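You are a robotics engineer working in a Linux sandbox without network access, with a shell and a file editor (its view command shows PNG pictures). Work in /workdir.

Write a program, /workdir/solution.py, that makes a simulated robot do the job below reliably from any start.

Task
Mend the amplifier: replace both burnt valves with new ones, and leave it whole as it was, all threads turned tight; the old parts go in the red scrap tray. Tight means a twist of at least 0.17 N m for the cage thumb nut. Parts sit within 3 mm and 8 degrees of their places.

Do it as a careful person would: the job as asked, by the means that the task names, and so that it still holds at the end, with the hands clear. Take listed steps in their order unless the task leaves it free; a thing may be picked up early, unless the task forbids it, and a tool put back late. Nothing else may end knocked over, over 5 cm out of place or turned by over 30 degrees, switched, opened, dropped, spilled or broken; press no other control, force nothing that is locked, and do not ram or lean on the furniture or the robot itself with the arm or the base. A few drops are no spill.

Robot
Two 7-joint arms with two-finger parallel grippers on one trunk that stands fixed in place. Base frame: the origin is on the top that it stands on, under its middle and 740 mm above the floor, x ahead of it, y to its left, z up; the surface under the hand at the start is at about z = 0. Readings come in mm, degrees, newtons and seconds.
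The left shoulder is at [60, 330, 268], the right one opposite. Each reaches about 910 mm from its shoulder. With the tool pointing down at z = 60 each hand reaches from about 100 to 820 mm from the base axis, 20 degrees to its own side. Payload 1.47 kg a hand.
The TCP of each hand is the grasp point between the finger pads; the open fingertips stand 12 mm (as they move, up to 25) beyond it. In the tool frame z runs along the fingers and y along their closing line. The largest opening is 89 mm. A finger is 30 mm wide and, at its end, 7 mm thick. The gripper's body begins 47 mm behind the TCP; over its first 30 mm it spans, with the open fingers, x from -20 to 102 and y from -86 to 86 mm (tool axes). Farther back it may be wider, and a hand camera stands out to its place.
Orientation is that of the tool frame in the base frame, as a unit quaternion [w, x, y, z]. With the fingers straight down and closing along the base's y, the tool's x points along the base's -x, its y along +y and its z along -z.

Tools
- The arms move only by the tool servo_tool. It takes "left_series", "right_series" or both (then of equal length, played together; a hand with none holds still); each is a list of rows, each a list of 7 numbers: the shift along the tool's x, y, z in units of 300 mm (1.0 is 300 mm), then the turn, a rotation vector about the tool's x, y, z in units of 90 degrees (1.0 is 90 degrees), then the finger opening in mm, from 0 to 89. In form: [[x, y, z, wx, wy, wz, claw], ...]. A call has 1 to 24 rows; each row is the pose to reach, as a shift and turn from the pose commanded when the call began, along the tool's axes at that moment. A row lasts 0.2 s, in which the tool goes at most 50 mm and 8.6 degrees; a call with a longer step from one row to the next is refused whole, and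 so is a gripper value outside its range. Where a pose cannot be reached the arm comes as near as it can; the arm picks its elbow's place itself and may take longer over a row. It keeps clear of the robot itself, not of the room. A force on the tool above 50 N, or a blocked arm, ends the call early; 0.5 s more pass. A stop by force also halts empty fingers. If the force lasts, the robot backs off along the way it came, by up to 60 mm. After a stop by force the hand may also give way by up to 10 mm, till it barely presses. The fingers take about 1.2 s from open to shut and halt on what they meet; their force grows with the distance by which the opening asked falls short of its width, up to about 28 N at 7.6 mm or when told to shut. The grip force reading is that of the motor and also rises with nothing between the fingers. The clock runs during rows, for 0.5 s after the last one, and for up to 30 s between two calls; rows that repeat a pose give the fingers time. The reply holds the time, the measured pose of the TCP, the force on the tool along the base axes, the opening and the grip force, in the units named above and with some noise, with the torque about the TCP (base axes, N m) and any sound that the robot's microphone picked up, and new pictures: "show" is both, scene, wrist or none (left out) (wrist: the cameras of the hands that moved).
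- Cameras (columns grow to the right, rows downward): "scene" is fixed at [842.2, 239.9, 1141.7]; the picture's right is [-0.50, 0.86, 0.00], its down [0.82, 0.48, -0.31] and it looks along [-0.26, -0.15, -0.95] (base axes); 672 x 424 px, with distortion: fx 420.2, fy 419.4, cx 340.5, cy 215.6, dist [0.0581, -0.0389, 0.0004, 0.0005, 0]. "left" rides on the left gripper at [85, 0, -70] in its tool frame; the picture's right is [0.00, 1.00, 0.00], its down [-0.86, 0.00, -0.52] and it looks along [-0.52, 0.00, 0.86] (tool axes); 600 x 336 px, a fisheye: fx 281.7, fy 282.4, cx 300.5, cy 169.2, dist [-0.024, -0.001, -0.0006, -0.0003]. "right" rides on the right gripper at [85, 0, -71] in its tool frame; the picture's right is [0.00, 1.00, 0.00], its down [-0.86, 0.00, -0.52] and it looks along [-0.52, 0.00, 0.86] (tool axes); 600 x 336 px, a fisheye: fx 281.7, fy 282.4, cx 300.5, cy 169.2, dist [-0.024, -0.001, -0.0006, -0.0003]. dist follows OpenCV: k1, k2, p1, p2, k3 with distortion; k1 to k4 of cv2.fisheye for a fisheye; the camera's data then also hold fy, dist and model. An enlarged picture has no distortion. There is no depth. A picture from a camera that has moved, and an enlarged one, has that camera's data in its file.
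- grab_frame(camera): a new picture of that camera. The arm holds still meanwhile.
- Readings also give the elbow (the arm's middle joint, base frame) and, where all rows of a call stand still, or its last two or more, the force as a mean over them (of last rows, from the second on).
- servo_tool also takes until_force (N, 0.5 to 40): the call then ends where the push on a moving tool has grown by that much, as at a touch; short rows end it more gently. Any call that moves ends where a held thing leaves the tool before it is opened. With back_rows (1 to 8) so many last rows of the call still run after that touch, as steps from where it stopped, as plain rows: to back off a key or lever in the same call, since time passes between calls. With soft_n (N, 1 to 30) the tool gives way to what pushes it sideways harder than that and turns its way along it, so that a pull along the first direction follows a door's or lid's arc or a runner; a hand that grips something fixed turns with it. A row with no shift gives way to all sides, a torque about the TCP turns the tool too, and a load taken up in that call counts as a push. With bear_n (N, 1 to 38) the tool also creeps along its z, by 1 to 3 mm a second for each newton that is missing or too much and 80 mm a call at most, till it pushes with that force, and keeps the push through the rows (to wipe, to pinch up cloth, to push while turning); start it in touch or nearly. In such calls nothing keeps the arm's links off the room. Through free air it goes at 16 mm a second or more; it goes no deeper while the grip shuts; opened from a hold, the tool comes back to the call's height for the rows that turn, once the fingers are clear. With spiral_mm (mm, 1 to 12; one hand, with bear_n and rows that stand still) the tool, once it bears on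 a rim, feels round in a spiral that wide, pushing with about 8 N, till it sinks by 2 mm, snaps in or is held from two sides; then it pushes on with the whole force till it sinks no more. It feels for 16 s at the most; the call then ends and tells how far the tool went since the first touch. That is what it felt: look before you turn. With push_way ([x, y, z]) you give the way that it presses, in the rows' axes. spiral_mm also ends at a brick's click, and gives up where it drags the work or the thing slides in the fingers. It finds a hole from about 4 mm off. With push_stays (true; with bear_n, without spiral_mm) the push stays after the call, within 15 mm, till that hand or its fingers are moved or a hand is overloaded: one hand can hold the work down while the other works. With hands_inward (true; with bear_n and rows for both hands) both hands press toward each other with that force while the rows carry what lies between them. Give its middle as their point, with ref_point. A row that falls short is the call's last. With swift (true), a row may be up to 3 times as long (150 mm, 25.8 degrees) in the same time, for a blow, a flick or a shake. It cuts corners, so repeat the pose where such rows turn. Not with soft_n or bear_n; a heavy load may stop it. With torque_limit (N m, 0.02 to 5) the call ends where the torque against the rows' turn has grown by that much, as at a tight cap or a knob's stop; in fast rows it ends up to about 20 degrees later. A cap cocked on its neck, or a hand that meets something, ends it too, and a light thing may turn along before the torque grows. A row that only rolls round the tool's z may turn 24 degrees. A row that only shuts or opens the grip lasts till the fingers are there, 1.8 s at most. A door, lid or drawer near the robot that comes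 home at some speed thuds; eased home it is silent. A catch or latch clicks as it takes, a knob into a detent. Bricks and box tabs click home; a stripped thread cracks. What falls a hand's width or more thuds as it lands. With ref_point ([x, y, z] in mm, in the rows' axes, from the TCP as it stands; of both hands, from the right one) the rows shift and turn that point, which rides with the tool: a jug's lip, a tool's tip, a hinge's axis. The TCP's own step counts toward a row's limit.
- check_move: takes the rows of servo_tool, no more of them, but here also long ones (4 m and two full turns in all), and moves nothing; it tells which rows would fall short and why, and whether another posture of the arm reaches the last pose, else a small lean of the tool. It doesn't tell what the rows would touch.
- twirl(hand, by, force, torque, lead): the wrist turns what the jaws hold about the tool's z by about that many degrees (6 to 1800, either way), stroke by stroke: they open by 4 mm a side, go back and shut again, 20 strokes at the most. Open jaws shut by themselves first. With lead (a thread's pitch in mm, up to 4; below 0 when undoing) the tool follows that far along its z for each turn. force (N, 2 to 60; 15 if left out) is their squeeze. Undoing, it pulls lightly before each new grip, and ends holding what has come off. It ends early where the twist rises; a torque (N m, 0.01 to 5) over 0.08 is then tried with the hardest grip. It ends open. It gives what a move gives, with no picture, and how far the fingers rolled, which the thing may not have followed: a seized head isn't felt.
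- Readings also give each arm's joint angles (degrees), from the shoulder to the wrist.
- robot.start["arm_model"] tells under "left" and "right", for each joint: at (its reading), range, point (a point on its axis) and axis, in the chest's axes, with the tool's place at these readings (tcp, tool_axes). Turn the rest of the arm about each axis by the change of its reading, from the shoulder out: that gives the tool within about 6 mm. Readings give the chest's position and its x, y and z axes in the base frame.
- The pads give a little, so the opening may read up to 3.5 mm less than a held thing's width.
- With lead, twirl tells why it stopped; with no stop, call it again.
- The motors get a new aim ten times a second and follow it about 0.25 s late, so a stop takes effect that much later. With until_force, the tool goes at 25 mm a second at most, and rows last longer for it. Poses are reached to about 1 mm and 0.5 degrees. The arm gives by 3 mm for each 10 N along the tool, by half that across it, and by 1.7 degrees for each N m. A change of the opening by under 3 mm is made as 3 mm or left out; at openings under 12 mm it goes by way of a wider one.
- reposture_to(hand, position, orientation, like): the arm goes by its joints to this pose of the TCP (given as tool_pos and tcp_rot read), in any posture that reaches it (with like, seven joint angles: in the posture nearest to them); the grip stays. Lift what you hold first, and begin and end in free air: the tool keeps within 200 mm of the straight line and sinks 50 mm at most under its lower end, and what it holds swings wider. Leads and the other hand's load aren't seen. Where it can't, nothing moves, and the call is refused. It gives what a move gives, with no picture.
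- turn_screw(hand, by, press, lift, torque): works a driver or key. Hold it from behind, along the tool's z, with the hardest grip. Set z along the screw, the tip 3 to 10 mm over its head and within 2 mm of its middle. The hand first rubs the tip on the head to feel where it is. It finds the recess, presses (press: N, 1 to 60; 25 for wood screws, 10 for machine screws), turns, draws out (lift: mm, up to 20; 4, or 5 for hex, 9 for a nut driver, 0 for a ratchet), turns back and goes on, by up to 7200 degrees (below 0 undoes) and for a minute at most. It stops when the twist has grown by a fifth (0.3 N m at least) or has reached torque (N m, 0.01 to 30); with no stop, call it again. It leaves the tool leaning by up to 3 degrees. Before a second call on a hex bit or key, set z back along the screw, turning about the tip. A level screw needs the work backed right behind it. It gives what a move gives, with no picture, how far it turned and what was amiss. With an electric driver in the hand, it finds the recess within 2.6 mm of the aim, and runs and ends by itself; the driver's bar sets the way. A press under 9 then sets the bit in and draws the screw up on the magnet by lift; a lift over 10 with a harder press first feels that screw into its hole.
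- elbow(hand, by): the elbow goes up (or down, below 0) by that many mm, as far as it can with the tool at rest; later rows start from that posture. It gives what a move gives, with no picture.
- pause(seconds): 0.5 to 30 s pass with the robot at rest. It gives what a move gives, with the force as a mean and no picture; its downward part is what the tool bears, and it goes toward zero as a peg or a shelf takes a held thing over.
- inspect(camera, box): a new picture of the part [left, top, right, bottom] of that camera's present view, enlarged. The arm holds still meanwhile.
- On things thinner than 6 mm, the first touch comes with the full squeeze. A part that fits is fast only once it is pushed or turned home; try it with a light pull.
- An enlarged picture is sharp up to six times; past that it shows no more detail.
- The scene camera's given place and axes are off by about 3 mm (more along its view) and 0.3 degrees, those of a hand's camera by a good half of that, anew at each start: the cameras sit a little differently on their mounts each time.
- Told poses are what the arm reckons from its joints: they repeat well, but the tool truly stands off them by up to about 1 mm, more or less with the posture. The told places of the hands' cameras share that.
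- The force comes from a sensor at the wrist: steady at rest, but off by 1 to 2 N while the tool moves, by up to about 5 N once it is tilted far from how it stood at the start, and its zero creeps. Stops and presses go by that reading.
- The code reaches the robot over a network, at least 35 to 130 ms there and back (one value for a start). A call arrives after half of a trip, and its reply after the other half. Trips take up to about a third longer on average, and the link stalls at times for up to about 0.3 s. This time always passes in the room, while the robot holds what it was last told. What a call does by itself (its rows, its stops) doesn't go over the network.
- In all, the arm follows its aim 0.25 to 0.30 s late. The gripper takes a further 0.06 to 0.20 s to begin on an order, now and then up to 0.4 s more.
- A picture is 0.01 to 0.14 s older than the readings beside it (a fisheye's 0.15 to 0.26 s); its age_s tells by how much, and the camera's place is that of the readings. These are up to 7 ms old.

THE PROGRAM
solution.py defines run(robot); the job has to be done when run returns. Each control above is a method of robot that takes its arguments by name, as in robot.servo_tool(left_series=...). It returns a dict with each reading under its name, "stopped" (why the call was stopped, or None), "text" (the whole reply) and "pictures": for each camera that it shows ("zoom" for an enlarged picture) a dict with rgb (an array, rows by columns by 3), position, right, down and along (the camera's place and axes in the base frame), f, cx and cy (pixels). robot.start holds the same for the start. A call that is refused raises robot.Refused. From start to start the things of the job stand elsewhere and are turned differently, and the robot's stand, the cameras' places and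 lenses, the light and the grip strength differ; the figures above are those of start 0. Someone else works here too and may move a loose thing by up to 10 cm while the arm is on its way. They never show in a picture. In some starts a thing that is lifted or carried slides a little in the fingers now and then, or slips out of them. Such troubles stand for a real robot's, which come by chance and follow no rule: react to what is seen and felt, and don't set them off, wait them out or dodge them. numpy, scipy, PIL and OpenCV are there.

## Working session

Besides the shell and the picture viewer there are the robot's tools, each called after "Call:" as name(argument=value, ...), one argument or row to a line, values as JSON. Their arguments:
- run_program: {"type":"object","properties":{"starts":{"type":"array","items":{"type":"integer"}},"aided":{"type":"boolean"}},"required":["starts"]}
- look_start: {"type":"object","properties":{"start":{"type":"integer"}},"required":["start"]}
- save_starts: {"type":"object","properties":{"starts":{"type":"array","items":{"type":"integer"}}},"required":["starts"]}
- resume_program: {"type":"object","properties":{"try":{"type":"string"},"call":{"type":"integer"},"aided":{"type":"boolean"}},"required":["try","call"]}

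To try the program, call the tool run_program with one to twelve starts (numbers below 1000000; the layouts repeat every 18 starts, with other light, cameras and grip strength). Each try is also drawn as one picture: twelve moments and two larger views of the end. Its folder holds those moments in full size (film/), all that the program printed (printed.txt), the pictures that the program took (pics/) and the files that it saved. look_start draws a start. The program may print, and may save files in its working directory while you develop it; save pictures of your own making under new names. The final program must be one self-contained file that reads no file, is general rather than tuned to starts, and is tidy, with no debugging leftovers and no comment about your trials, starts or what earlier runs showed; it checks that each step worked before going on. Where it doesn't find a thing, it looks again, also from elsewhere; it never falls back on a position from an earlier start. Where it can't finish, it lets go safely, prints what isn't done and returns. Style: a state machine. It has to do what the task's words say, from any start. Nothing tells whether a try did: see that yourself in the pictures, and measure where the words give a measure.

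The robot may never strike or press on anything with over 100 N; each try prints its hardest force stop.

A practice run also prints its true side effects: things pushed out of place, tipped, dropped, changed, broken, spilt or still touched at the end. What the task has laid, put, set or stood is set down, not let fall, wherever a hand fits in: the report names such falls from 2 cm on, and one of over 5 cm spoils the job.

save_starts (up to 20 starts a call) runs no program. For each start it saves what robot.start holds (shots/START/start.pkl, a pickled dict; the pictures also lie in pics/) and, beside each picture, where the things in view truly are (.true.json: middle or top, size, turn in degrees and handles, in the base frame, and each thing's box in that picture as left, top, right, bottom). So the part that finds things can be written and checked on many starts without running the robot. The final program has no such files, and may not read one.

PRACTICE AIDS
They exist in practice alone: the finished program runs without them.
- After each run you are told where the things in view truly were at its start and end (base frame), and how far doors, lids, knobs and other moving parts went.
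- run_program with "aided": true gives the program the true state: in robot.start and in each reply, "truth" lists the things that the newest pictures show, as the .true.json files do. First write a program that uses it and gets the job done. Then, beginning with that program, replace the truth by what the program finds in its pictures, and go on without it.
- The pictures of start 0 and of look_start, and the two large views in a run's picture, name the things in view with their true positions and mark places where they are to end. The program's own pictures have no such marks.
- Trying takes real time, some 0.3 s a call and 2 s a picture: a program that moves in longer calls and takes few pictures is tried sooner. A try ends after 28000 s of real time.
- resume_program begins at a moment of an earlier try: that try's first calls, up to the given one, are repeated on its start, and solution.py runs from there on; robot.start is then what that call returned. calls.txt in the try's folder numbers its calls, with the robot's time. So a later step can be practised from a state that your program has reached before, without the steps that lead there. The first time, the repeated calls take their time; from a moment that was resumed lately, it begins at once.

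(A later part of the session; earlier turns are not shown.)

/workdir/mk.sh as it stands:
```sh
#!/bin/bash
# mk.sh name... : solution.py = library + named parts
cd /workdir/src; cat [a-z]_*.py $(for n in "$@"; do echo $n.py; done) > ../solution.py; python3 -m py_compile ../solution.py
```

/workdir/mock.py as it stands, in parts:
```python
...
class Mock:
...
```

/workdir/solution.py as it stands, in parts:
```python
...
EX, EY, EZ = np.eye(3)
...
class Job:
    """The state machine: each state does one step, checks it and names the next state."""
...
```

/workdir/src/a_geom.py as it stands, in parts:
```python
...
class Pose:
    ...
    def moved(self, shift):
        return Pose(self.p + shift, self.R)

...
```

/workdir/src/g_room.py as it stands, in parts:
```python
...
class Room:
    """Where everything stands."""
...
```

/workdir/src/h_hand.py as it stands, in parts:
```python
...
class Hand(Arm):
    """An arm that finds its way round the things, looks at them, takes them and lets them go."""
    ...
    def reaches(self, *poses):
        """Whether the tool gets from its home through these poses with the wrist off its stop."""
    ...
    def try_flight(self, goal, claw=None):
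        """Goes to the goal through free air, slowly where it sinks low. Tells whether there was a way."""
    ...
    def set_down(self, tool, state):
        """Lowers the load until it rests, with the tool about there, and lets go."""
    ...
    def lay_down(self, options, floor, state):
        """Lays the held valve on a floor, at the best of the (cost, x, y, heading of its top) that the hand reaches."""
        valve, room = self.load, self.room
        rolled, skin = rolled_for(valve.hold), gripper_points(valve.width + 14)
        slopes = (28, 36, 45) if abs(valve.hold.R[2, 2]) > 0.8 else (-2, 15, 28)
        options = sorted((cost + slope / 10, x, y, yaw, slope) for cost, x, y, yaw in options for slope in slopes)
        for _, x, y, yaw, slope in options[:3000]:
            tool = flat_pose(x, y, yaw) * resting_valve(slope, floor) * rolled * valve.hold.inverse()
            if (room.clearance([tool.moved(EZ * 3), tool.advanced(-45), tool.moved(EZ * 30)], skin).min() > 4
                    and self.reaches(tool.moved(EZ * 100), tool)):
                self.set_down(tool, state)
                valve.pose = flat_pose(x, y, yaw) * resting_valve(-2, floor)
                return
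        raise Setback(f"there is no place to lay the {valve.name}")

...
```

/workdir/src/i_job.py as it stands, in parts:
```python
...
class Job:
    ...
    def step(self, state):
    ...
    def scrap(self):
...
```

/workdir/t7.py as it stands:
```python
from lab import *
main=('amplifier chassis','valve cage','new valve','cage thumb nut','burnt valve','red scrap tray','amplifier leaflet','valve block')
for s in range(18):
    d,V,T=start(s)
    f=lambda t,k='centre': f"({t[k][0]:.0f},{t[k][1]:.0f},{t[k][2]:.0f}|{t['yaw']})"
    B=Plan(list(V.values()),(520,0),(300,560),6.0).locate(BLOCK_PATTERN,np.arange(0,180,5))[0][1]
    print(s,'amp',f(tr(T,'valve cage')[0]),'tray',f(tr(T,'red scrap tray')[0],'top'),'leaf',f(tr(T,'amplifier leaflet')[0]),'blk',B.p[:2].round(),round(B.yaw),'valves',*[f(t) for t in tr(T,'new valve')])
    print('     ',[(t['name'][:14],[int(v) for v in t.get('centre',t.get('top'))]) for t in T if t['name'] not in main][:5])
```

```bash
cd /workdir && sed -n 331,640p src/i_job.py; cat src/dev.py; cat mock.py
```

```text
        hand.move(tool.moved(EZ * 122))
        if not hand.feel(tool.moved(EZ * 18), 5) and hand.lower_onto(seat, 11) > 3:
            hand.press(8, 4)
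        if hand.height_over(seat) > 3:
            hand.move(tool.moved(EZ * 122), step=15)
            raise Setback("the cage does not go onto its posts")
        hand.let_go("mended", 60, 20)
        return "check_seat"

    def fit_nut(self):
        hand, room, nut = self.left, self.room, self.part
        nut.seat = room.free_seats(nut)[0]
        seat = room.amplifier * nut.seat
        hand.fly(from_above(seat, NUT_GRIP + 48, hand.outward(seat.p) - seat.yaw))
        self.stroke = hand.wind_up(1)
        hand.grip(hand.claw, rest=1)
        hand.see_load()
        fit = fit_outline([hand.camera.close_up(seat(EZ * 6), 14)], stud_outline, seat, [2.5, 2.5, 0, 0, 0, 0])
        if fit.support < 0.4:
            raise Setback("the post is not where it was")
        seat = Pose(fit.pose.p, turn(EZ, (hand.aim * nut.hold).yaw))
        if hand.lower_onto(seat, 11) > 8.5:
            hand.press(6, 3)
        rise = hand.height_over(seat)
        if not 2 < rise < 8.5:
            hand.move(hand.aim.advanced(-30))
            raise Setback("the thumb nut does not find its post")
        nut.state, nut.rise, hand.load = "started", rise, None
        return "screw_down"

    def tighten_nut(self):
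        self.grasp_nut(1)
        return "screw_down"

    def screw_down(self):
        """Runs the nut down in quick strokes until it is snug, then takes it anew and tightens it slowly."""
        hand, nut, snug = self.left, self.part, False
        for _ in range(14):
            hand.grip(NUT_SHUT)
            if abs(hand.opening - NUT_WIDTH) > 3:
                nut.state, nut.pose = "missing", self.room.where(nut)
                raise Setback("the fingers have lost the thumb nut")
            start, stroke = hand.aim, 150 if snug else self.stroke
            lead = min(PITCH * stroke / 360, nut.rise)
            stopped = hand.play(hand.rolls(start, stroke, NUT_SHUT, lead, 6.5 if snug else 23.5), swift=True,
                                torque_limit=TIGHT if snug else SNUG)
            if snug and abs(hand.torque[2]) >= TIGHT_ENOUGH:
                nut.state, nut.rise = "mended", 0.0
                hand.grip(NUT_GAPE)
                hand.move(hand.aim.advanced(-45))
                return "check_seat"
            turned = (start.yaw - hand.aim.yaw + 5) % 360 - 5
            snug, lead = bool(stopped), lead * turned / stroke
            nut.rise -= lead
            end = start * Pose(EZ * lead, turn(EZ, turned))
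            hand.play([(hand.aim, NUT_GAPE)] + hand.rolls(end, -turned, NUT_GAPE))
        nut.state = "fitted"
        raise Setback("the thumb nut does not get tight")

    # ---- burnt valves

    def pull_valve(self):
        hand, room, valve = self.left, self.room, self.part
        pose = room.where(valve)
        side = hand.easiest(pose.p, (pose.yaw + 90, pose.yaw - 90))[0] - pose.yaw
        self.right.go_home()
        hand.fly(from_above(pose, VALVE_GRIP + 75, side), 44)
        fit = fit_outline([hand.camera.close_up(room.amplifier(EZ * DECK), 130)], amplifier_outline(False),
                          room.amplifier, [2, 2, 0, 0, 0, 1], room.boxes_above(TRANSFORMER_TOP + 5), fine=0.8)
        if fit.support < 0.35 or norm(fit.pose.p - room.amplifier.p) > 2.5:
            self.measured = False
            raise Setback("the amplifier is not where it was")
        hand.take(valve, pose, from_above(pose, VALVE_GRIP, side), GLASS_WIDTH)
        hand.draw_out(27, 3)
        hand.move(hand.aim.advanced(-105), step=30)
        return "choose"

    def see_tray(self):
        """Looks at the tray anew, and returns that view."""
        room = self.room
        view = self.left.look(room.tray(EZ * 15), 150, 300, None, 12)
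        fit = fit_outline([view], tray_outline, room.tray, [6, 6, 0, 0, 0, 3], fine=1.0)
        if fit.support * fit.seen < 0.4:
            raise Setback("the tray is not where it was")
        room.tray = fit.pose
        return view

    def scrap(self):
        hand, room = self.left, self.room
        hand.fly(hand.aim)
        hand.see_load()
        self.see_tray()
        options, others = [], [other.box(other.pose) for other in room.burnt if other.state == "scrapped"]
        for x, y, yaw in itertools.product(range(-50, 51, 10), range(-70, 71, 10), range(0, 360, 15)):
            spine = flat_pose(x, y, yaw)(np.outer((-14, 0, 25, 50), EX))
            to_walls = np.min((71, 96) - np.abs(spine[:, :2]))
            spare = min(to_walls, distance_to(others, room.tray(spine) + EZ * 18).min()) - 16
            if spare > 6:
                place = room.tray * flat_pose(x, y, yaw)
                twist = abs(wrap(place.yaw + 180 - hand.outward(place.p)))
                options.append((twist / 40 - min(spare, 24) / 5, *place.p[:2], place.yaw))
        hand.lay_down(options, TRAY_FLOOR, "scrapped")
        return "check_tray"

    def check_tray(self):
        """Counts the valves in the tray and notes how they lie."""
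        room, view, poses = self.room, self.see_tray(), []
        for merit, near in Plan([view], room.tray.p, 120, 3.0).locate(base_pattern(TRAY_FLOOR), [0], 5, 28):
            if merit > 0.1 and room.in_tray(near.p) and len(poses) < len(room.burnt):
                merit, pose = fit_loose_valve([view], near.p + EZ * TRAY_FLOOR, [])
                if merit > 0.5 and all(norm(pose.p - other.p) > 22 for other in poses):
                    poses.append(pose)
        for valve in room.burnt:
            if valve.state == "scrapped":
                valve.state, valve.pose = ("scrapped", poses.pop()) if poses else ("missing", valve.pose)
        return "choose"

    # ---- new valves, and valves that lie

    def fetch_standing(self):
        room, valve = self.room, self.part
        hand = self.nearest(valve.pose.p)[0]
        hand.other.go_home()
        hand.fly(from_above(valve.pose, VALVE_GRIP + 55, hand.outward(valve.pose.p) - valve.pose.yaw), 60)
        pose = hand.circle(valve.pose, room.boxes(valve), [3, 3, 0, 3, 3, 0])
        if pose is None:
            valve.state = "missing"
            return "choose"
        tool, self.socket = hand.plugging_grip(valve, pose)
        self.purpose = "plug" if tool else "set_aside"
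        if tool is None:
            tools = [from_above(pose, VALVE_GRIP, hand.outward(pose.p) + swing - pose.yaw) for swing in (0, 45, -45, 90)]
            tool = tools[np.argmax(np.minimum(room.clearance(tools, gripper_points(GLASS_WIDTH + 14), valve), 6))]
        hand.fly(tool.advanced(-55), GLASS_WIDTH + 14)
        hand.take(valve, pose, tool, GLASS_WIDTH)
        hand.draw_out(24, 5)
        hand.move(hand.aim.moved(EZ * 60), step=30)
        return "choose"

    def fetch_lying(self):
        """Decides how to get at a valve: take it as it is wanted, roll it clear first, or move it to open table."""
        valve = self.part
        ways = [(self.left, FIRM, "scrap") if valve in self.room.burnt else (self.right, ("passing",), "hand_over")]
        ways += [(hand, uses, "set_aside") for uses in (FIRM, ("pinch",)) for hand in self.nearest(valve.pose.p)]
        for self.hand, uses, self.purpose in ways:
            self.grip = self.hand.lying_grip(valve, valve.pose, uses)
            if self.grip:
                return "pick_up"
            self.grip = self.visits["roll_away"] < 6 and self.hand.rolling_stroke(valve, uses)
            if self.grip:
                return "roll_away"
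        raise Setback(f"the {valve.name} lies where no hand can take it")

    def hover(self, tool, claw):
        """Goes to that pose by a lying valve and returns how the valve has shifted, or None if it is gone."""
        hand, valve = self.hand, self.part
        hand.other.go_home()
        hand.fly(tool, 50)
        pose = hand.sight(valve, valve.pose, [0, 3, 3, 4, 0, 0])
        if pose is None:
            valve.state = "missing"
            return None
        hand.grip(claw)
        shift, valve.pose = pose * valve.pose.inverse(), pose
        return shift

    def pick_up(self):
        hand, valve, (tool, width) = self.hand, self.part, self.grip
        shift = self.hover(tool.advanced(-60), 38)
        if shift:
            hand.take(valve, valve.pose, shift * tool, width - 0.4)
            hand.move(hand.aim.advanced(-40), step=10)
        return "choose"

    def roll_away(self):
        """Rolls a valve off what it lies against, under the fingertips."""
        hand, valve, (tool, way) = self.hand, self.part, self.grip
        shift = self.hover(tool.moved(EZ * 50), 12)
        if shift is None:
            return "choose"
        tool = shift * tool
        hand.line_up(tool.moved(EZ * 8))
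        if not hand.feel(tool.moved(-EZ * 4), 2):
            raise Setback(f"the fingertips do not meet the {valve.name}")
        hand.go(hand.aim.moved(way * 2 * ROLL), step=4, rest=2, bear_n=3)
        hand.move(hand.aim.moved(EZ * 8), step=2)
        hand.move(hand.aim.moved(EZ * 40))
        valve.pose = valve.pose.moved(way * ROLL)
        return "find_again"

    def set_aside(self):
        """Lays a valve on open table, where the hand that is to have it can take it well."""
        hand, room, valve = self.hand, self.room, self.part
        taker = self.left if valve in room.burnt else self.right
        hand.fly(hand.aim)
        here, cells, options = hand.pose * valve.hold, room.floor_cells[::3, ::3].reshape(-1, 3), []
        cells = [cell for cell in cells[room.floor_room(cells) > 30] if max(taker.span(cell), hand.span(cell)) < 660]
        for yaw in range(0, 360, 20) if cells else ():
            spares = room.floor_room(np.array(cells)[:, None] + np.outer((-14, 20, 54), level(yaw))).min(1)
            options += [(norm(cell - here.p) / 100 - min(spare, 75) / 10 + abs(wrap(yaw + 180 - taker.outward(cell))) / 90,
                         *cell[:2], yaw) for cell, spare in zip(cells, spares) if spare > 34]
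        hand.other.go_home()
        hand.lay_down(options, 0, "loose")
        return "find_again"

    def hand_over(self):
        """The right hand holds the valve up by its base; the left finds its stripe and takes it by the top."""
        giver, taker, valve = self.right, self.left, self.part
        rolled = rolled_for(valve.hold)
        giver.fly(HANDOVER * rolled * valve.hold.inverse())
        giver.see_load()
        pose = giver.pose * valve.hold
        taker.fly(from_above(pose * rolled.inverse(), VALVE_GRIP + 55, 0), 60)
        pose = taker.circle(pose, [], [3, 3, 3, 3, 3, 0])
        giver.check_load()
        if pose is None:
            raise Setback("the valve's stripe is not seen")
        tool, self.socket = taker.plugging_grip(valve, pose)
        if tool is None:
            raise Setback("the left hand has no grip with which to plug the valve in")
        taker.fly(tool.advanced(-55), GLASS_WIDTH + 14)
        taker.take(valve, pose, tool, GLASS_WIDTH)
        giver.load, self.purpose = None, "plug"
        giver.grip(55)
        giver.move(giver.aim.advanced(-70), step=25)
        taker.check_load()
        giver.go_home()
        return "choose"

    def plug(self):
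        hand, room, valve = self.hand, self.room, self.part
        seat = room.amplifier * self.socket
        hand.other.go_home()
        hand.fly((seat * valve.hold.inverse()).moved(EZ * 125))
        hand.see_load()
        tool = seat * valve.hold.inverse()
        hand.move(tool.moved(EZ * 125))
        hand.move(tool.moved(EZ * 70), step=20, rest=2)
        rim = seat.moved(EZ * (SOCKET_TOP - SEATED_HEIGHT))
        fit = fit_outline([hand.camera.close_up(rim.p, 24)], socket_outline, rim, [3, 3, 0, 0, 0, 2], fine=0.3)
        if fit.support < 0.5:
            hand.move(tool.moved(EZ * 125))
            raise Setback("the socket is not where it was")
        seat = seat.moved(fit.pose.p - rim.p)
        hand.lower_onto(seat, 14)
        snapped = hand.press(30, 4) or hand.height_over(seat) < 8 and hand.press(38, 1)
        if not snapped and hand.height_over(seat) > 2:
            hand.draw_out(20, 4)
            hand.move(tool.moved(EZ * 125), step=20)
            raise Setback("the new valve does not go into its socket")
        valve.seat = self.socket
        hand.let_go("mended", 75, 12)
        return "check_seat"

    # ---- setbacks, and the end

    def recover(self):
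        """Draws back, and doubts more with each setback on the same part."""
        part = self.part
        if part:
            part.misses += 1
            self.measured &= part.misses % 2 == 1
            if part.state in ("loose", "stray", "standing"):
                part.state = "missing"
        for hand in self.hands:
            hand.withdraw()
        return "survey"

    def give_up(self):
        for self.hand in self.hands:
            self.hand.withdraw()
            self.part = self.hand.load
            if self.part and self.part.kind == "valve":
                self.set_aside()
            elif self.part:
                self.park()
        return "finish"

    def lower_loads(self):
        """Lets a load that finds no place straight down onto whatever is beneath it."""
        for hand in self.hands:
            if hand.load and hand.feel(hand.aim.moved(-EZ * hand.aim.p[2]), 3):
                hand.let_go("loose", 60)
        return "finish"

    def finish(self):
        for hand in self.hands:
            hand.try_flight(hand.home, 89)
        return "report"

    def report(self):
        undone = [f"{part.name} ({part.state})" for part in self.room.parts if part.state not in ("mended", "scrapped")]
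        print("Not done: " + ", ".join(undone) if undone else "The amplifier is mended.")
        return None


def run(robot):
    job, state = Job(robot), "survey"
    while state:
        state = job.step(state)


# ---- development only
import time, pickle, os, json, sys, glob, io, traceback
_call = Link.call
def note(*a):
    with open('trace.txt', 'a') as f: print(*a, file=f)
def _traced(self, control, **k):
    t = time.time()
    r = _call(self, control, **k)
    self.n = getattr(self, 'n', 0) + 1
    hs = [h for h in HANDS if h + '_series' in k or k.get('hand') == h]
    s = f"#{self.n} t={self.latest['time_s']:.1f} ({time.time()-t:.0f}r) {control[:5]}"
    for h in hs:
        L = self.latest
        s += f" {h[0]}[{len(k.get(h+'_series',[]))}] {L[h+'_tool_pos']} F{L[h+'_wrist_force']} T{L[h+'_wrist_torque']} op {L[h+'_opening']}/{L[h+'_grip_force']} j7 {L[h+'_joint angles'][6]}".replace(', ', ',')
    s += ''.join(f' {a}={b}' for a, b in k.items() if a in ('until_force', 'bear_n', 'spiral_mm', 'torque_limit'))
    ex = [l[:260] for l in r['text'].split('\n') if l and not l.startswith(('left_', 'right_', 'chest', 'time_s', 'left joints', 'right joints', 'truth'))]
    if control in ('inspect', 'grab_frame'):
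        key = 'zoom' if control == 'inspect' else k['camera']
        s += ' ' + k['camera']; ex = []
        pickle.dump({'pic': r['pictures'][key], 'camera': k['camera'], 'error': {h: a.camera.error for h, a in JOB[0].scene.arms.items()},
                     'state': {a: b for a, b in self.latest.items() if a not in ('pictures', 'arm_model')}}, open(f'p{self.n:03d}.pkl', 'wb'))
    note(s, *[e.replace('the force on the tool changed by as much as was asked; the commanded pose now lies on the row\'s line, as far along as the tool got', 'FORCE') for e in ex])
    return r
Link.call = _traced
JOB = []
def P(p): return f"{p.p.round(1).tolist()} yaw {p.yaw:.1f} z{p.R[:,2].round(3).tolist()}".replace(', ', ',')
_fit = fit_outline
def fit_outline(views, outline, pose, slack, *a, **k):
    f = _fit(views, outline, pose, slack, *a, **k)
    who = sys._getframe(1).f_code.co_name
    if who not in ('fit_loose_valve', '<genexpr>'):
        note(f"     fit {who} {outline.__name__} sup {f.support:.2f} seen {f.seen:.2f} moved {(f.pose.p-pose.p).round(1).tolist()} {pose.gap(f.pose)[1]:.1f}deg -> {P(f.pose)}")
    return f
def _logged(name, show):
    inner = globals()[name]
    def outer(*a, **k):
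        r = inner(*a, **k); note('     ', name, show(r)); return r
    globals()[name] = outer
_logged('mount_error', lambda r: None if r is None else r.round(2))
_logged('stripe_turned', lambda r: f"{P(r[0])} clarity {r[1]:.2f}")
_logged('fit_loose_valve', lambda r: f"{r[0]:.2f} {P(r[1])}")
_logged('looks_burnt', str)
_likely = Room.likely_places
def _likely2(self, *a):
    r = _likely(self, *a); note('      likely', a[0], [p.p.round().astype(int).tolist() for p in r[:8]]); return r
Room.likely_places = _likely2
class _Pick(pickle.Pickler):
    def persistent_id(self, o): return 'robot' if o is JOB[0].link.robot else None
    def reducer_override(self, o):
        if isinstance(o, type) and o.__name__ in ('Job', 'Link', 'Room', 'Hand', 'Part', 'Pose', 'Camera', 'View', 'Kinematics'):
            return eval, (f"__import__('builtins').LIB['{o.__name__}']",)
        return NotImplemented
def load_job(path, robot):
    import builtins; builtins.LIB = globals()
    class U(pickle.Unpickler):
        def persistent_load(self, i): return robot
    return U(open(path, 'rb')).load()
_step = Job.step
def _stepped(self, state):
    JOB[:] = [self]
    if state not in ('choose', 'use_load'):
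        n = getattr(self.link, 'n', 0)
        for v in [self.scene.lens, self.left.camera.lens, self.right.camera.lens]: v.blurred = {}
        _Pick(open(f'ck_{n:03d}_{state}.pkl', 'wb')).dump((self, state))
        note(f'== {state} (call {n}) real {time.time()-T0:.0f}s', [p.state for p in self.room.parts])
        tr = [(t['name'][:9], t.get('centre'), t['yaw'], t.get('tilt')) for t in self.link.latest.get('truth', []) if t['name'] in ('new valve', 'cage thumb nut', 'valve cage', 'burnt valve', 'valve block')]
        if tr: note('     truth', str(tr).replace('.0', '').replace(', ', ','))
    if state in STOP_AT and getattr(self.link, 'n', 0) > N0[0]: print('stopping at', state); return None
    k = sum(self.setbacks.values())
    nxt = _step(self, state)
    if sum(self.setbacks.values()) > k:
        note('!! SETBACK', state)
        if sum(self.setbacks.values()) - N0[1] >= MAX_SETBACKS: return None
    return nxt
Job.step = _stepped
T0 = time.time(); STOP_AT = (); RESUME = None; MAX_SETBACKS = 1; N0 = [0, 0]
_run = run
def run(robot):
    if not RESUME:
        pickle.dump(dict(robot.start), open('start.pkl', 'wb'))
        job, state = Job(robot), 'survey'
        while state:
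            state = job.step(state); state = globals().get('HOOK', lambda j, s: s)(job, state)
        return
    job, state = load_job(glob.glob('/workdir/runs/' + RESUME + '*')[0], robot)
    job.link.latest.update(robot.start); N0[:] = job.link.n, sum(job.setbacks.values()); JOB[:] = [job]
    state = globals().get('FIX', lambda j, s: s)(job, state)
    while state:
        state = job.step(state); state = globals().get('HOOK', lambda j, s: s)(job, state)
"""Kinematic dry run: no physics, fits succeed at their guess."""
import sys
import lab
from lab import *
G=vars(lab)
class Mock:
    def __init__(s,n):
        s.start,s.V,s.T=start(n); s.now=dict(s.start); s.t=0; s.width={'left':0,'right':0}; s.calls=0
        arms=arms_of(s.start); s.chain={h:a.chain for h,a in arms.items()}; s.aim={h:a.pose for h,a in arms.items()}; s.worst=[]
    def servo_tool(s,**k):
        h='left' if 'left_series' in k else 'right'; base=s.aim[h]; j=np.array(s.now[h+'_joint angles']); last=np.zeros(7); s.calls+=1
        assert 1<=len(k[h+'_series'])<=24
        for r in k[h+'_series']:
            r=np.array(r); f=3 if k.get('swift') else 1
            d=norm(r[:3]-last[:3])*300; a=norm(rotvec(from_rotvec(last[3:6]*90).T@from_rotvec(r[3:6]*90)))
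            pure=d<1e-3 and norm(r[3:5]-last[3:5])<1e-4
            assert d<=50*f and a<=(24 if pure and f==1 else 8.6*f),(d,a,k.keys()); last=r
            assert 0<=r[6]<=89
            p=base*Pose(r[:3]*300,from_rotvec(r[3:6]*90)); q=s.chain[h].solve(p,j,0.5)
            if q is None or abs(q[6])>178: s.worst.append((s.calls,h,p.p.round()))
            if q is not None: j=q
            s.t+=0.2
        s.aim[h]=p; x,y,z,w=Rotation.from_matrix(p.R).as_quat(); s.t+=.6
        if r[6]>s.width[h]: s.width[h]=0
        s.now.update({h+'_tool_pos':list(p.p),h+'_tcp_rot':[w,x,y,z],h+'_joint angles':list(j),h+'_opening':max(r[6],s.width[h]),'time_s':s.t})
        tight='torque_limit' in k and JOB.part.rise<0.9
        s.now[h+'_wrist_torque']=[0,0,.3*tight]
        return dict(s.now,stopped='torque' if tight else None,text='snap')
    def inspect(s,camera,box): return dict(s.now,pictures={'zoom':s.start['pictures'][camera]})
    def grab_frame(s,camera): return dict(s.now,pictures={camera:s.start['pictures'][camera]})
real_fit=fit_outline
G['fit_outline']=lambda views,outline,pose,*a,**k: Fit(pose,0.8,1.0)
G['mount_error']=lambda *a: vec(.01,0,0)
G['stripe_turned']=lambda v,p,s: (p*flat_pose(0,0,-90 if abs(p.R[2,2])>.9 else np.random.uniform(-180,180)),.3)
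_take=Hand.close_on
def take(self,part,tool,width):
    self.link.robot.width[self.side]=0; self._w=width; g=self.grip
    def grip(c,rest=0): self.link.robot.width[self.side]=width; return g(c,rest)
    self.grip=grip; _take(self,part,tool,width); del self.grip
Hand.close_on=take
_grip=Arm.play
def play(self,steps,**k):
    if steps and steps[-1][1]<11.5: self.link.robot.width[self.side]=24.8
    return _grip(self,steps,**k)
Hand.play=play
def feel(self,goal,force):
    who=sys._getframe(1).f_code.co_name
    up={'set_down':10,'roll_away':4,'lower_onto':4+(6 if self.load and self.load.kind=='nut' else 0)}.get(who,0)
    self.go(goal.moved(EZ*up),step=5); return up>0
Hand.feel=feel
_furn=Room.furnish; _map=Room.map_floor
def furnish(self,views):
    T=JOB.link.robot.T; V=list(JOB.link.robot.V.values()); _furn(self,V)
    c=tr(T,'valve cage')[0]; self.amplifier=flat_pose(*c['centre'][:2],c['yaw']); return True
Room.furnish=furnish; Room.map_floor=lambda self,v:_map(self,list(JOB.link.robot.V.values()))
def search_block(self):
    self.left.go_home(); self.right.look(self.room.block.p,300,400,100); self.right.calibrate(block_outline,self.room.block,23,130,240)
    for v,t in zip(self.room.new,tr(self.link.robot.T,'new valve')):
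        c=np.array(t['centre'],float)
        if t['tilt']==0: v.state,v.pose='standing',flat_pose(*c[:2],t['yaw'],54)
        else:
            v.state='loose'; slope=90-t['tilt'] if t['tilt']<80 else -2
            ps=[Pose(c,(flat_pose(0,0,t['yaw']+a)*resting_valve(slope,0)).R) for a in (FLIP*90,0,180,45,135,125)]
            v.pose=next((p for p in ps if distance_to(self.room.boxes(v),p(np.outer([-28,0,28],EZ))).min()>11),ps[0])
    return 'choose'
Job.search_block=search_block
def see_loose(self,part,near,swings):
    assert len(self.look_round(near(EZ*18),95,230,swings))==2; return part.pose
Hand.see_loose=see_loose
Job.check_tray=lambda self:(self.see_tray(),'choose')[1]
Mock.Refused=type('Refused',(Exception,),{})
FLIP=1
if __name__=='__main__':
  for n in [int(a) for a in sys.argv[1:]]:
    t0=time.time(); np.random.seed(n); FLIP=1 if n<18 else -1; robot=Mock(n); JOB=job=Job(robot); state='survey'; seq=[]
    while state:
        t1=time.time()
        if state not in('choose','use_load'): seq.append(state)
        if state=='fetch_part': seq[-1]+=str(job.part.pose.p[:2].round().astype(int).tolist())
        state=job.step(state)
        if time.time()-t1>8: seq[-1]+=f'<{time.time()-t1:.0f}s>'
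        if job.setbacks: break
    print(n,'OK' if not job.setbacks else 'FAIL',f'sim {robot.t:.0f}s calls {robot.calls} cpu {time.time()-t0:.0f}s',' '.join(s for s in seq if '<' in s or '[' in s or s in('set_aside','roll_away')),seq[-1],robot.worst[:2],flush=True)
```

```bash
cd /workdir && cat > m4.py <<'EOF'
import mock, sys
from mock import *
n=int(sys.argv[1]); np.random.seed(n); mock.FLIP=1 if n<18 else -1; robot=Mock(n); mock.JOB=job=Job(robot); state='survey'
while state and not job.setbacks:
    last=state; state=job.step(state)
h=job.left
print(last, h.aim.p, h.joints)
room=job.room
print('tray',room.tray.p,room.tray.yaw,'amp',room.amplifier.p,room.amplifier.yaw)
oc=Hand.course; oi=Hand.is_clear
def course(self,g,s,j):
    r=oc(self,g,s,j); print(' course',s.p.round(),g.p.round(),None if r is None else r[1].round()); return r
def is_clear(self,p,s):
    r=oi(self,p,s); print(' clear',r); return r
of=Hand.fly
def fly(self,g,c=None):
    Hand.course=course; Hand.is_clear=is_clear
    try: of(self,g,c)
    finally: Hand.course=oc; Hand.is_clear=oi
Hand.fly=fly
job.step(last)
EOF
python3 m4.py 9 | tail -60
```

```text
scrap: the left hand finds no way to [664. 420.  76.]
scrap [420. 380. 360.] [  0.70118135 -22.03559668  -6.77660394 116.84107575  -2.54388095
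  85.06774358  -5.37270579]
tray [682. 438.   0.] 84.0 amp [515. 125.   0.] 74.00000000000001
 course [659. 434. 238.] [629. 431.  76.] None
 course [659. 434. 238.] [629. 431. 150.] None
 course [659. 434. 238.] [629. 431. 200.] [  22.    8.  -27.  128. -109.   30.  134.]
 course [629. 431. 200.] [629. 431.  76.] [  19.   26.  -21.  125. -125.   35.  159.]
 clear True
```

```bash
cd /workdir && python3 - <<'EOF'
p='src/h_hand.py'; s=open(p).read()
s=s.replace("""                    and self.reaches(tool.moved(EZ * 100), tool)):
                self.set_down(tool, state)""","""                    and self.reaches(tool.moved(EZ * 100), tool) and self.try_flight(tool.moved(EZ * 30))):
                self.set_down(tool, state)""")
open(p,'w').write(s)
EOF
cat > src/e9.py <<'EOF'


# pick test: only the lying new valves; they go to the tray instead of the sockets
def _choose(self):
    room = self.room
    self.measured = True
    for self.hand in self.hands:
        if self.hand.load:
            self.part = self.hand.load
            return "use_load"
    for state, step in (("missing", "search_seats"), ("loose", "fetch_lying")):
        for self.part in room.new:
            if self.part.state == state:
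                return step
    return "finish"
Job.choose = _choose
def _plug(self):
    self.part.state = "held"
    if sum(v.state in ("loose", "missing") for v in self.room.new) == 0:
        return None
    self.scrap()
    return "choose"
Job.plug = _plug
_fs = Room.free_seats
Room.free_seats = lambda self, part: self.sockets if part in self.new else _fs(self, part)
_pg = Hand.plugging_grip
def _pg2(self, valve, pose):
    keep = self.room.parts; self.room.parts = self.room.new
    try: return _pg(self, valve, pose)
    finally: self.room.parts = keep
Hand.plugging_grip = _pg2
MAX_SETBACKS = 2
EOF
./mk.sh dev e9 && python3 t7.py 2>/dev/null | head -40
(python3 mock.py 9 2 3 6 7 8 10 11 15 18 19 20 21 22 23 24 25 26 27 28 29 30 31 32 33 34 35 > m_a.txt 2>&1 &)
```

```text
0 amp (525,169,96|88.0) tray (653,496,3|113.0) leaf (263,140,133|81.0) blk [ 622. -132.] 95 valves (510,-165,16|-17.0) (666,-52,15|9.0)
      [('green band t-s', [461, -444, 46]), ('orange jack pl', [364, 546, 16]), ('blue jack plug', [324, 546, 16]), ('orange jack pl', [398, 546, 16]), ('blue jack plug', [290, 546, 16])]
1 amp (615,133,96|58.0) tray (689,432,3|85.0) leaf (281,25,133|95.0) blk [ 616. -192.] 85 valves (673,-112,15|22.0) (691,-235,15|-13.0)
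      []
2 amp (562,87,96|102.0) tray (575,414,3|71.0) leaf (213,-21,133|93.0) blk [ 574. -276.] 80 valves (523,-355,16|41.0) (583,-237,54|80.0)
      []
3 amp (489,57,96|112.0) tray (615,391,3|94.0) leaf (217,-18,133|86.0) blk [ 610. -240.] 85 valves (608,-277,54|85.0) (518,-187,16|-98.0)
      []
4 amp (495,39,96|85.0) tray (609,380,3|96.0) leaf (281,-77,133|92.0) blk [ 622. -282.] 85 valves (685,-267,15|175.0) (624,-250,54|87.0)
      [('blue jack plug', [324, 396, 16]), ('orange jack pl', [364, 396, 16]), ('blue jack plug', [290, 396, 16]), ('orange jack pl', [398, 396, 16]), ('pink jack plug', [250, 396, 16])]
5 amp (564,68,96|65.0) tray (590,374,3|79.0) leaf (236,110,133|92.0) blk [ 580. -228.] 90 valves (580,-267,54|90.0) (634,-249,16|161.0)
      [('orange jack pl', [348, 446, 16]), ('orange jack pl', [314, 446, 16]), ('blue jack plug', [274, 446, 16]), ('blue jack plug', [240, 446, 16])]
6 amp (579,64,96|98.0) tray (612,371,3|96.0) leaf (221,31,133|105.0) blk [ 598. -264.] 85 valves (596,-294,54|87.0) (601,-220,54|87.0)
      []
7 amp (537,83,96|135.0) tray (552,415,3|92.0) leaf (226,91,133|92.0) blk [ 616. -216.] 125 valves (654,-310,15|-76.0) (458,-209,16|-50.0)
      [('orange jack pl', [348, 446, 16]), ('orange jack pl', [314, 446, 16]), ('blue jack plug', [274, 446, 16]), ('blue jack plug', [240, 446, 16]), ('pink jack plug', [200, 446, 16])]
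8 amp (456,96,96|89.0) tray (559,403,3|90.0) leaf (167,6,133|91.0) blk [ 538. -258.] 95 valves (545,-296,54|95.0) (659,-199,15|-90.0)
      []
9 amp (515,125,96|74.0) tray (680,431,3|87.0) leaf (269,163,133|87.0) blk [ 640. -228.] 100 valves (650,-261,54|98.0) (713,-220,16|-9.0)
      [('green band t-s', [461, -494, 46])]
10 amp (497,79,96|68.0) tray (518,426,3|82.0) leaf (231,126,133|93.0) blk [ 598. -246.] 80 valves (643,-322,15|-29.0) (492,-335,15|-72.0)
      []
11 amp (469,80,96|92.0) tray (581,387,3|104.0) leaf (222,22,133|75.0) blk [ 544. -228.] 80 valves (544,-262,54|79.0) (558,-189,54|79.0)
      [('orange jack pl', [348, 446, 16]), ('orange jack pl', [314, 446, 16])]
12 amp (529,140,96|82.0) tray (565,472,3|55.0) leaf (274,146,133|84.0) blk [ 622. -180.] 90 valves (590,-282,15|-99.0) (591,-75,15|91.0)
      [('green band t-s', [461, -494, 46]), ('blue jack plug', [324, 496, 16]), ('blue jack plug', [290, 496, 16])]
13 amp (561,68,96|88.0) tray (563,417,3|55.0) leaf (220,0,133|83.0) blk [ 598. -246.] 85 valves (665,-236,15|-3.0) (604,-138,40|-40.0)
      []
14 amp (611,25,96|74.0) tray (622,369,3|58.0) leaf (269,104,133|92.0) blk [ 622. -312.] 90 valves (573,-300,15|-1.0) (631,-416,15|-92.0)
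      [('blue jack plug', [324, 396, 16]), ('orange jack pl', [364, 396, 16]), ('blue jack plug', [290, 396, 16]), ('orange jack pl', [398, 396, 16]), ('pink jack plug', [250, 396, 16])]
15 amp (647,93,96|85.0) tray (589,417,3|85.0) leaf (219,76,133|94.0) blk [ 592. -270.] 95 valves (601,-313,54|95.0) (480,-233,15|-79.0)
      [('orange jack pl', [348, 446, 16]), ('orange jack pl', [314, 446, 16]), ('blue jack plug', [274, 446, 16]), ('blue jack plug', [240, 446, 16]), ('pink jack plug', [200, 446, 16])]
16 amp (591,62,96|113.0) tray (557,385,3|88.0) leaf (234,44,133|101.0) blk [ 574. -234.] 90 valves (572,-324,15|81.0) (634,-165,15|178.0)
      []
17 amp (651,166,96|92.0) tray (674,464,3|98.0) leaf (278,229,133|96.0) blk [ 634. -132.] 90 valves (578,-137,15|-7.0) (690,-87,15|-8.0)
      [('green band t-s', [461, -444, 46]), ('orange jack pl', [398, 546, 16]), ('orange jack pl', [364, 546, 16]), ('blue jack plug', [324, 546, 16]), ('blue jack plug', [290, 546, 16])]
```

Call:
run_program(
  starts=[71],
  aided=true,
)

```text
start 71: the program ran to its end; ended at 226 s after 144 calls; force stops 0; side effects: none; picture: runs/015_start71/film.png
truly, at the start (base frame, mm): amplifier chassis middle [658.0, 166.0, 77.0], turned 92.0 degrees; valve cage middle [651.0, 166.0, 96.0], turned 92.0 degrees; new valve middle [578.0, -137.0, 15.0], turned -7.0 degrees; new valve middle [690.0, -87.0, 15.0], turned -8.0 degrees; cage thumb nut middle [653.0, 98.0, 149.0], turned 92.0 degrees; cage thumb nut middle [649.0, 234.0, 149.0], turned 92.0 degrees; burnt valve middle [652.0, 140.0, 84.0], turned 92.0 degrees; burnt valve middle [650.0, 192.0, 84.0], turned 92.0 degrees; red scrap tray top [674.0, 464.0, 3.0], turned 98.0 degrees; green band t-shirt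 middle [461.0, -444.0, 46.0], its own corners (two of the hem, then the upper outer ends) [[363.0, -401.0, 2.0], [395.0, -420.0, 1.0], [365.0, -484.0, 30.0], [365.0, -469.0, 4.0]], the middle of its top edge [520.0, -465.0, 79.0], 13% lying open; amplifier leaflet middle [278.0, 229.0, 133.0], turned 96.0 degrees; valve block middle [630.0, -130.0, 12.0], turned 90.0 degrees
truly, at the end (base frame, mm): amplifier chassis middle [658.0, 166.0, 77.0], turned 92.0 degrees; valve cage middle [651.0, 166.0, 96.0], turned 92.0 degrees; new valve middle [642.0, 469.0, 19.0], turned -98.0 degrees; new valve middle [701.0, -86.0, 16.0], turned 1.0 degrees; cage thumb nut middle [653.0, 98.0, 149.0], turned 92.0 degrees; cage thumb nut middle [649.0, 234.0, 149.0], turned 92.0 degrees; burnt valve middle [652.0, 140.0, 84.0], turned 92.0 degrees; burnt valve middle [650.0, 192.0, 84.0], turned 92.0 degrees; red scrap tray top [674.0, 464.0, 3.0], turned 98.0 degrees; valve block middle [631.0, -130.0, 12.0], turned 90.0 degrees; amplifier leaflet middle [278.0, 229.0, 133.0], turned 96.0 degrees; orange jack plug middle [398.0, 546.0, 16.0], turned 1.0 degrees; orange jack plug middle [364.0, 546.0, 16.0], turned 0.0 degrees; blue jack plug middle [324.0, 546.0, 16.0], turned 178.0 degrees; blue jack plug middle [290.0, 546.0, 16.0], turned 1.0 degrees; pink jack plug middle [250.0, 546.0, 16.0], turned 178.0 degrees
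pick_up: the new valve has slipped out of the right hand
pick_up: the right fingers met something 11 mm short of the new valve
```

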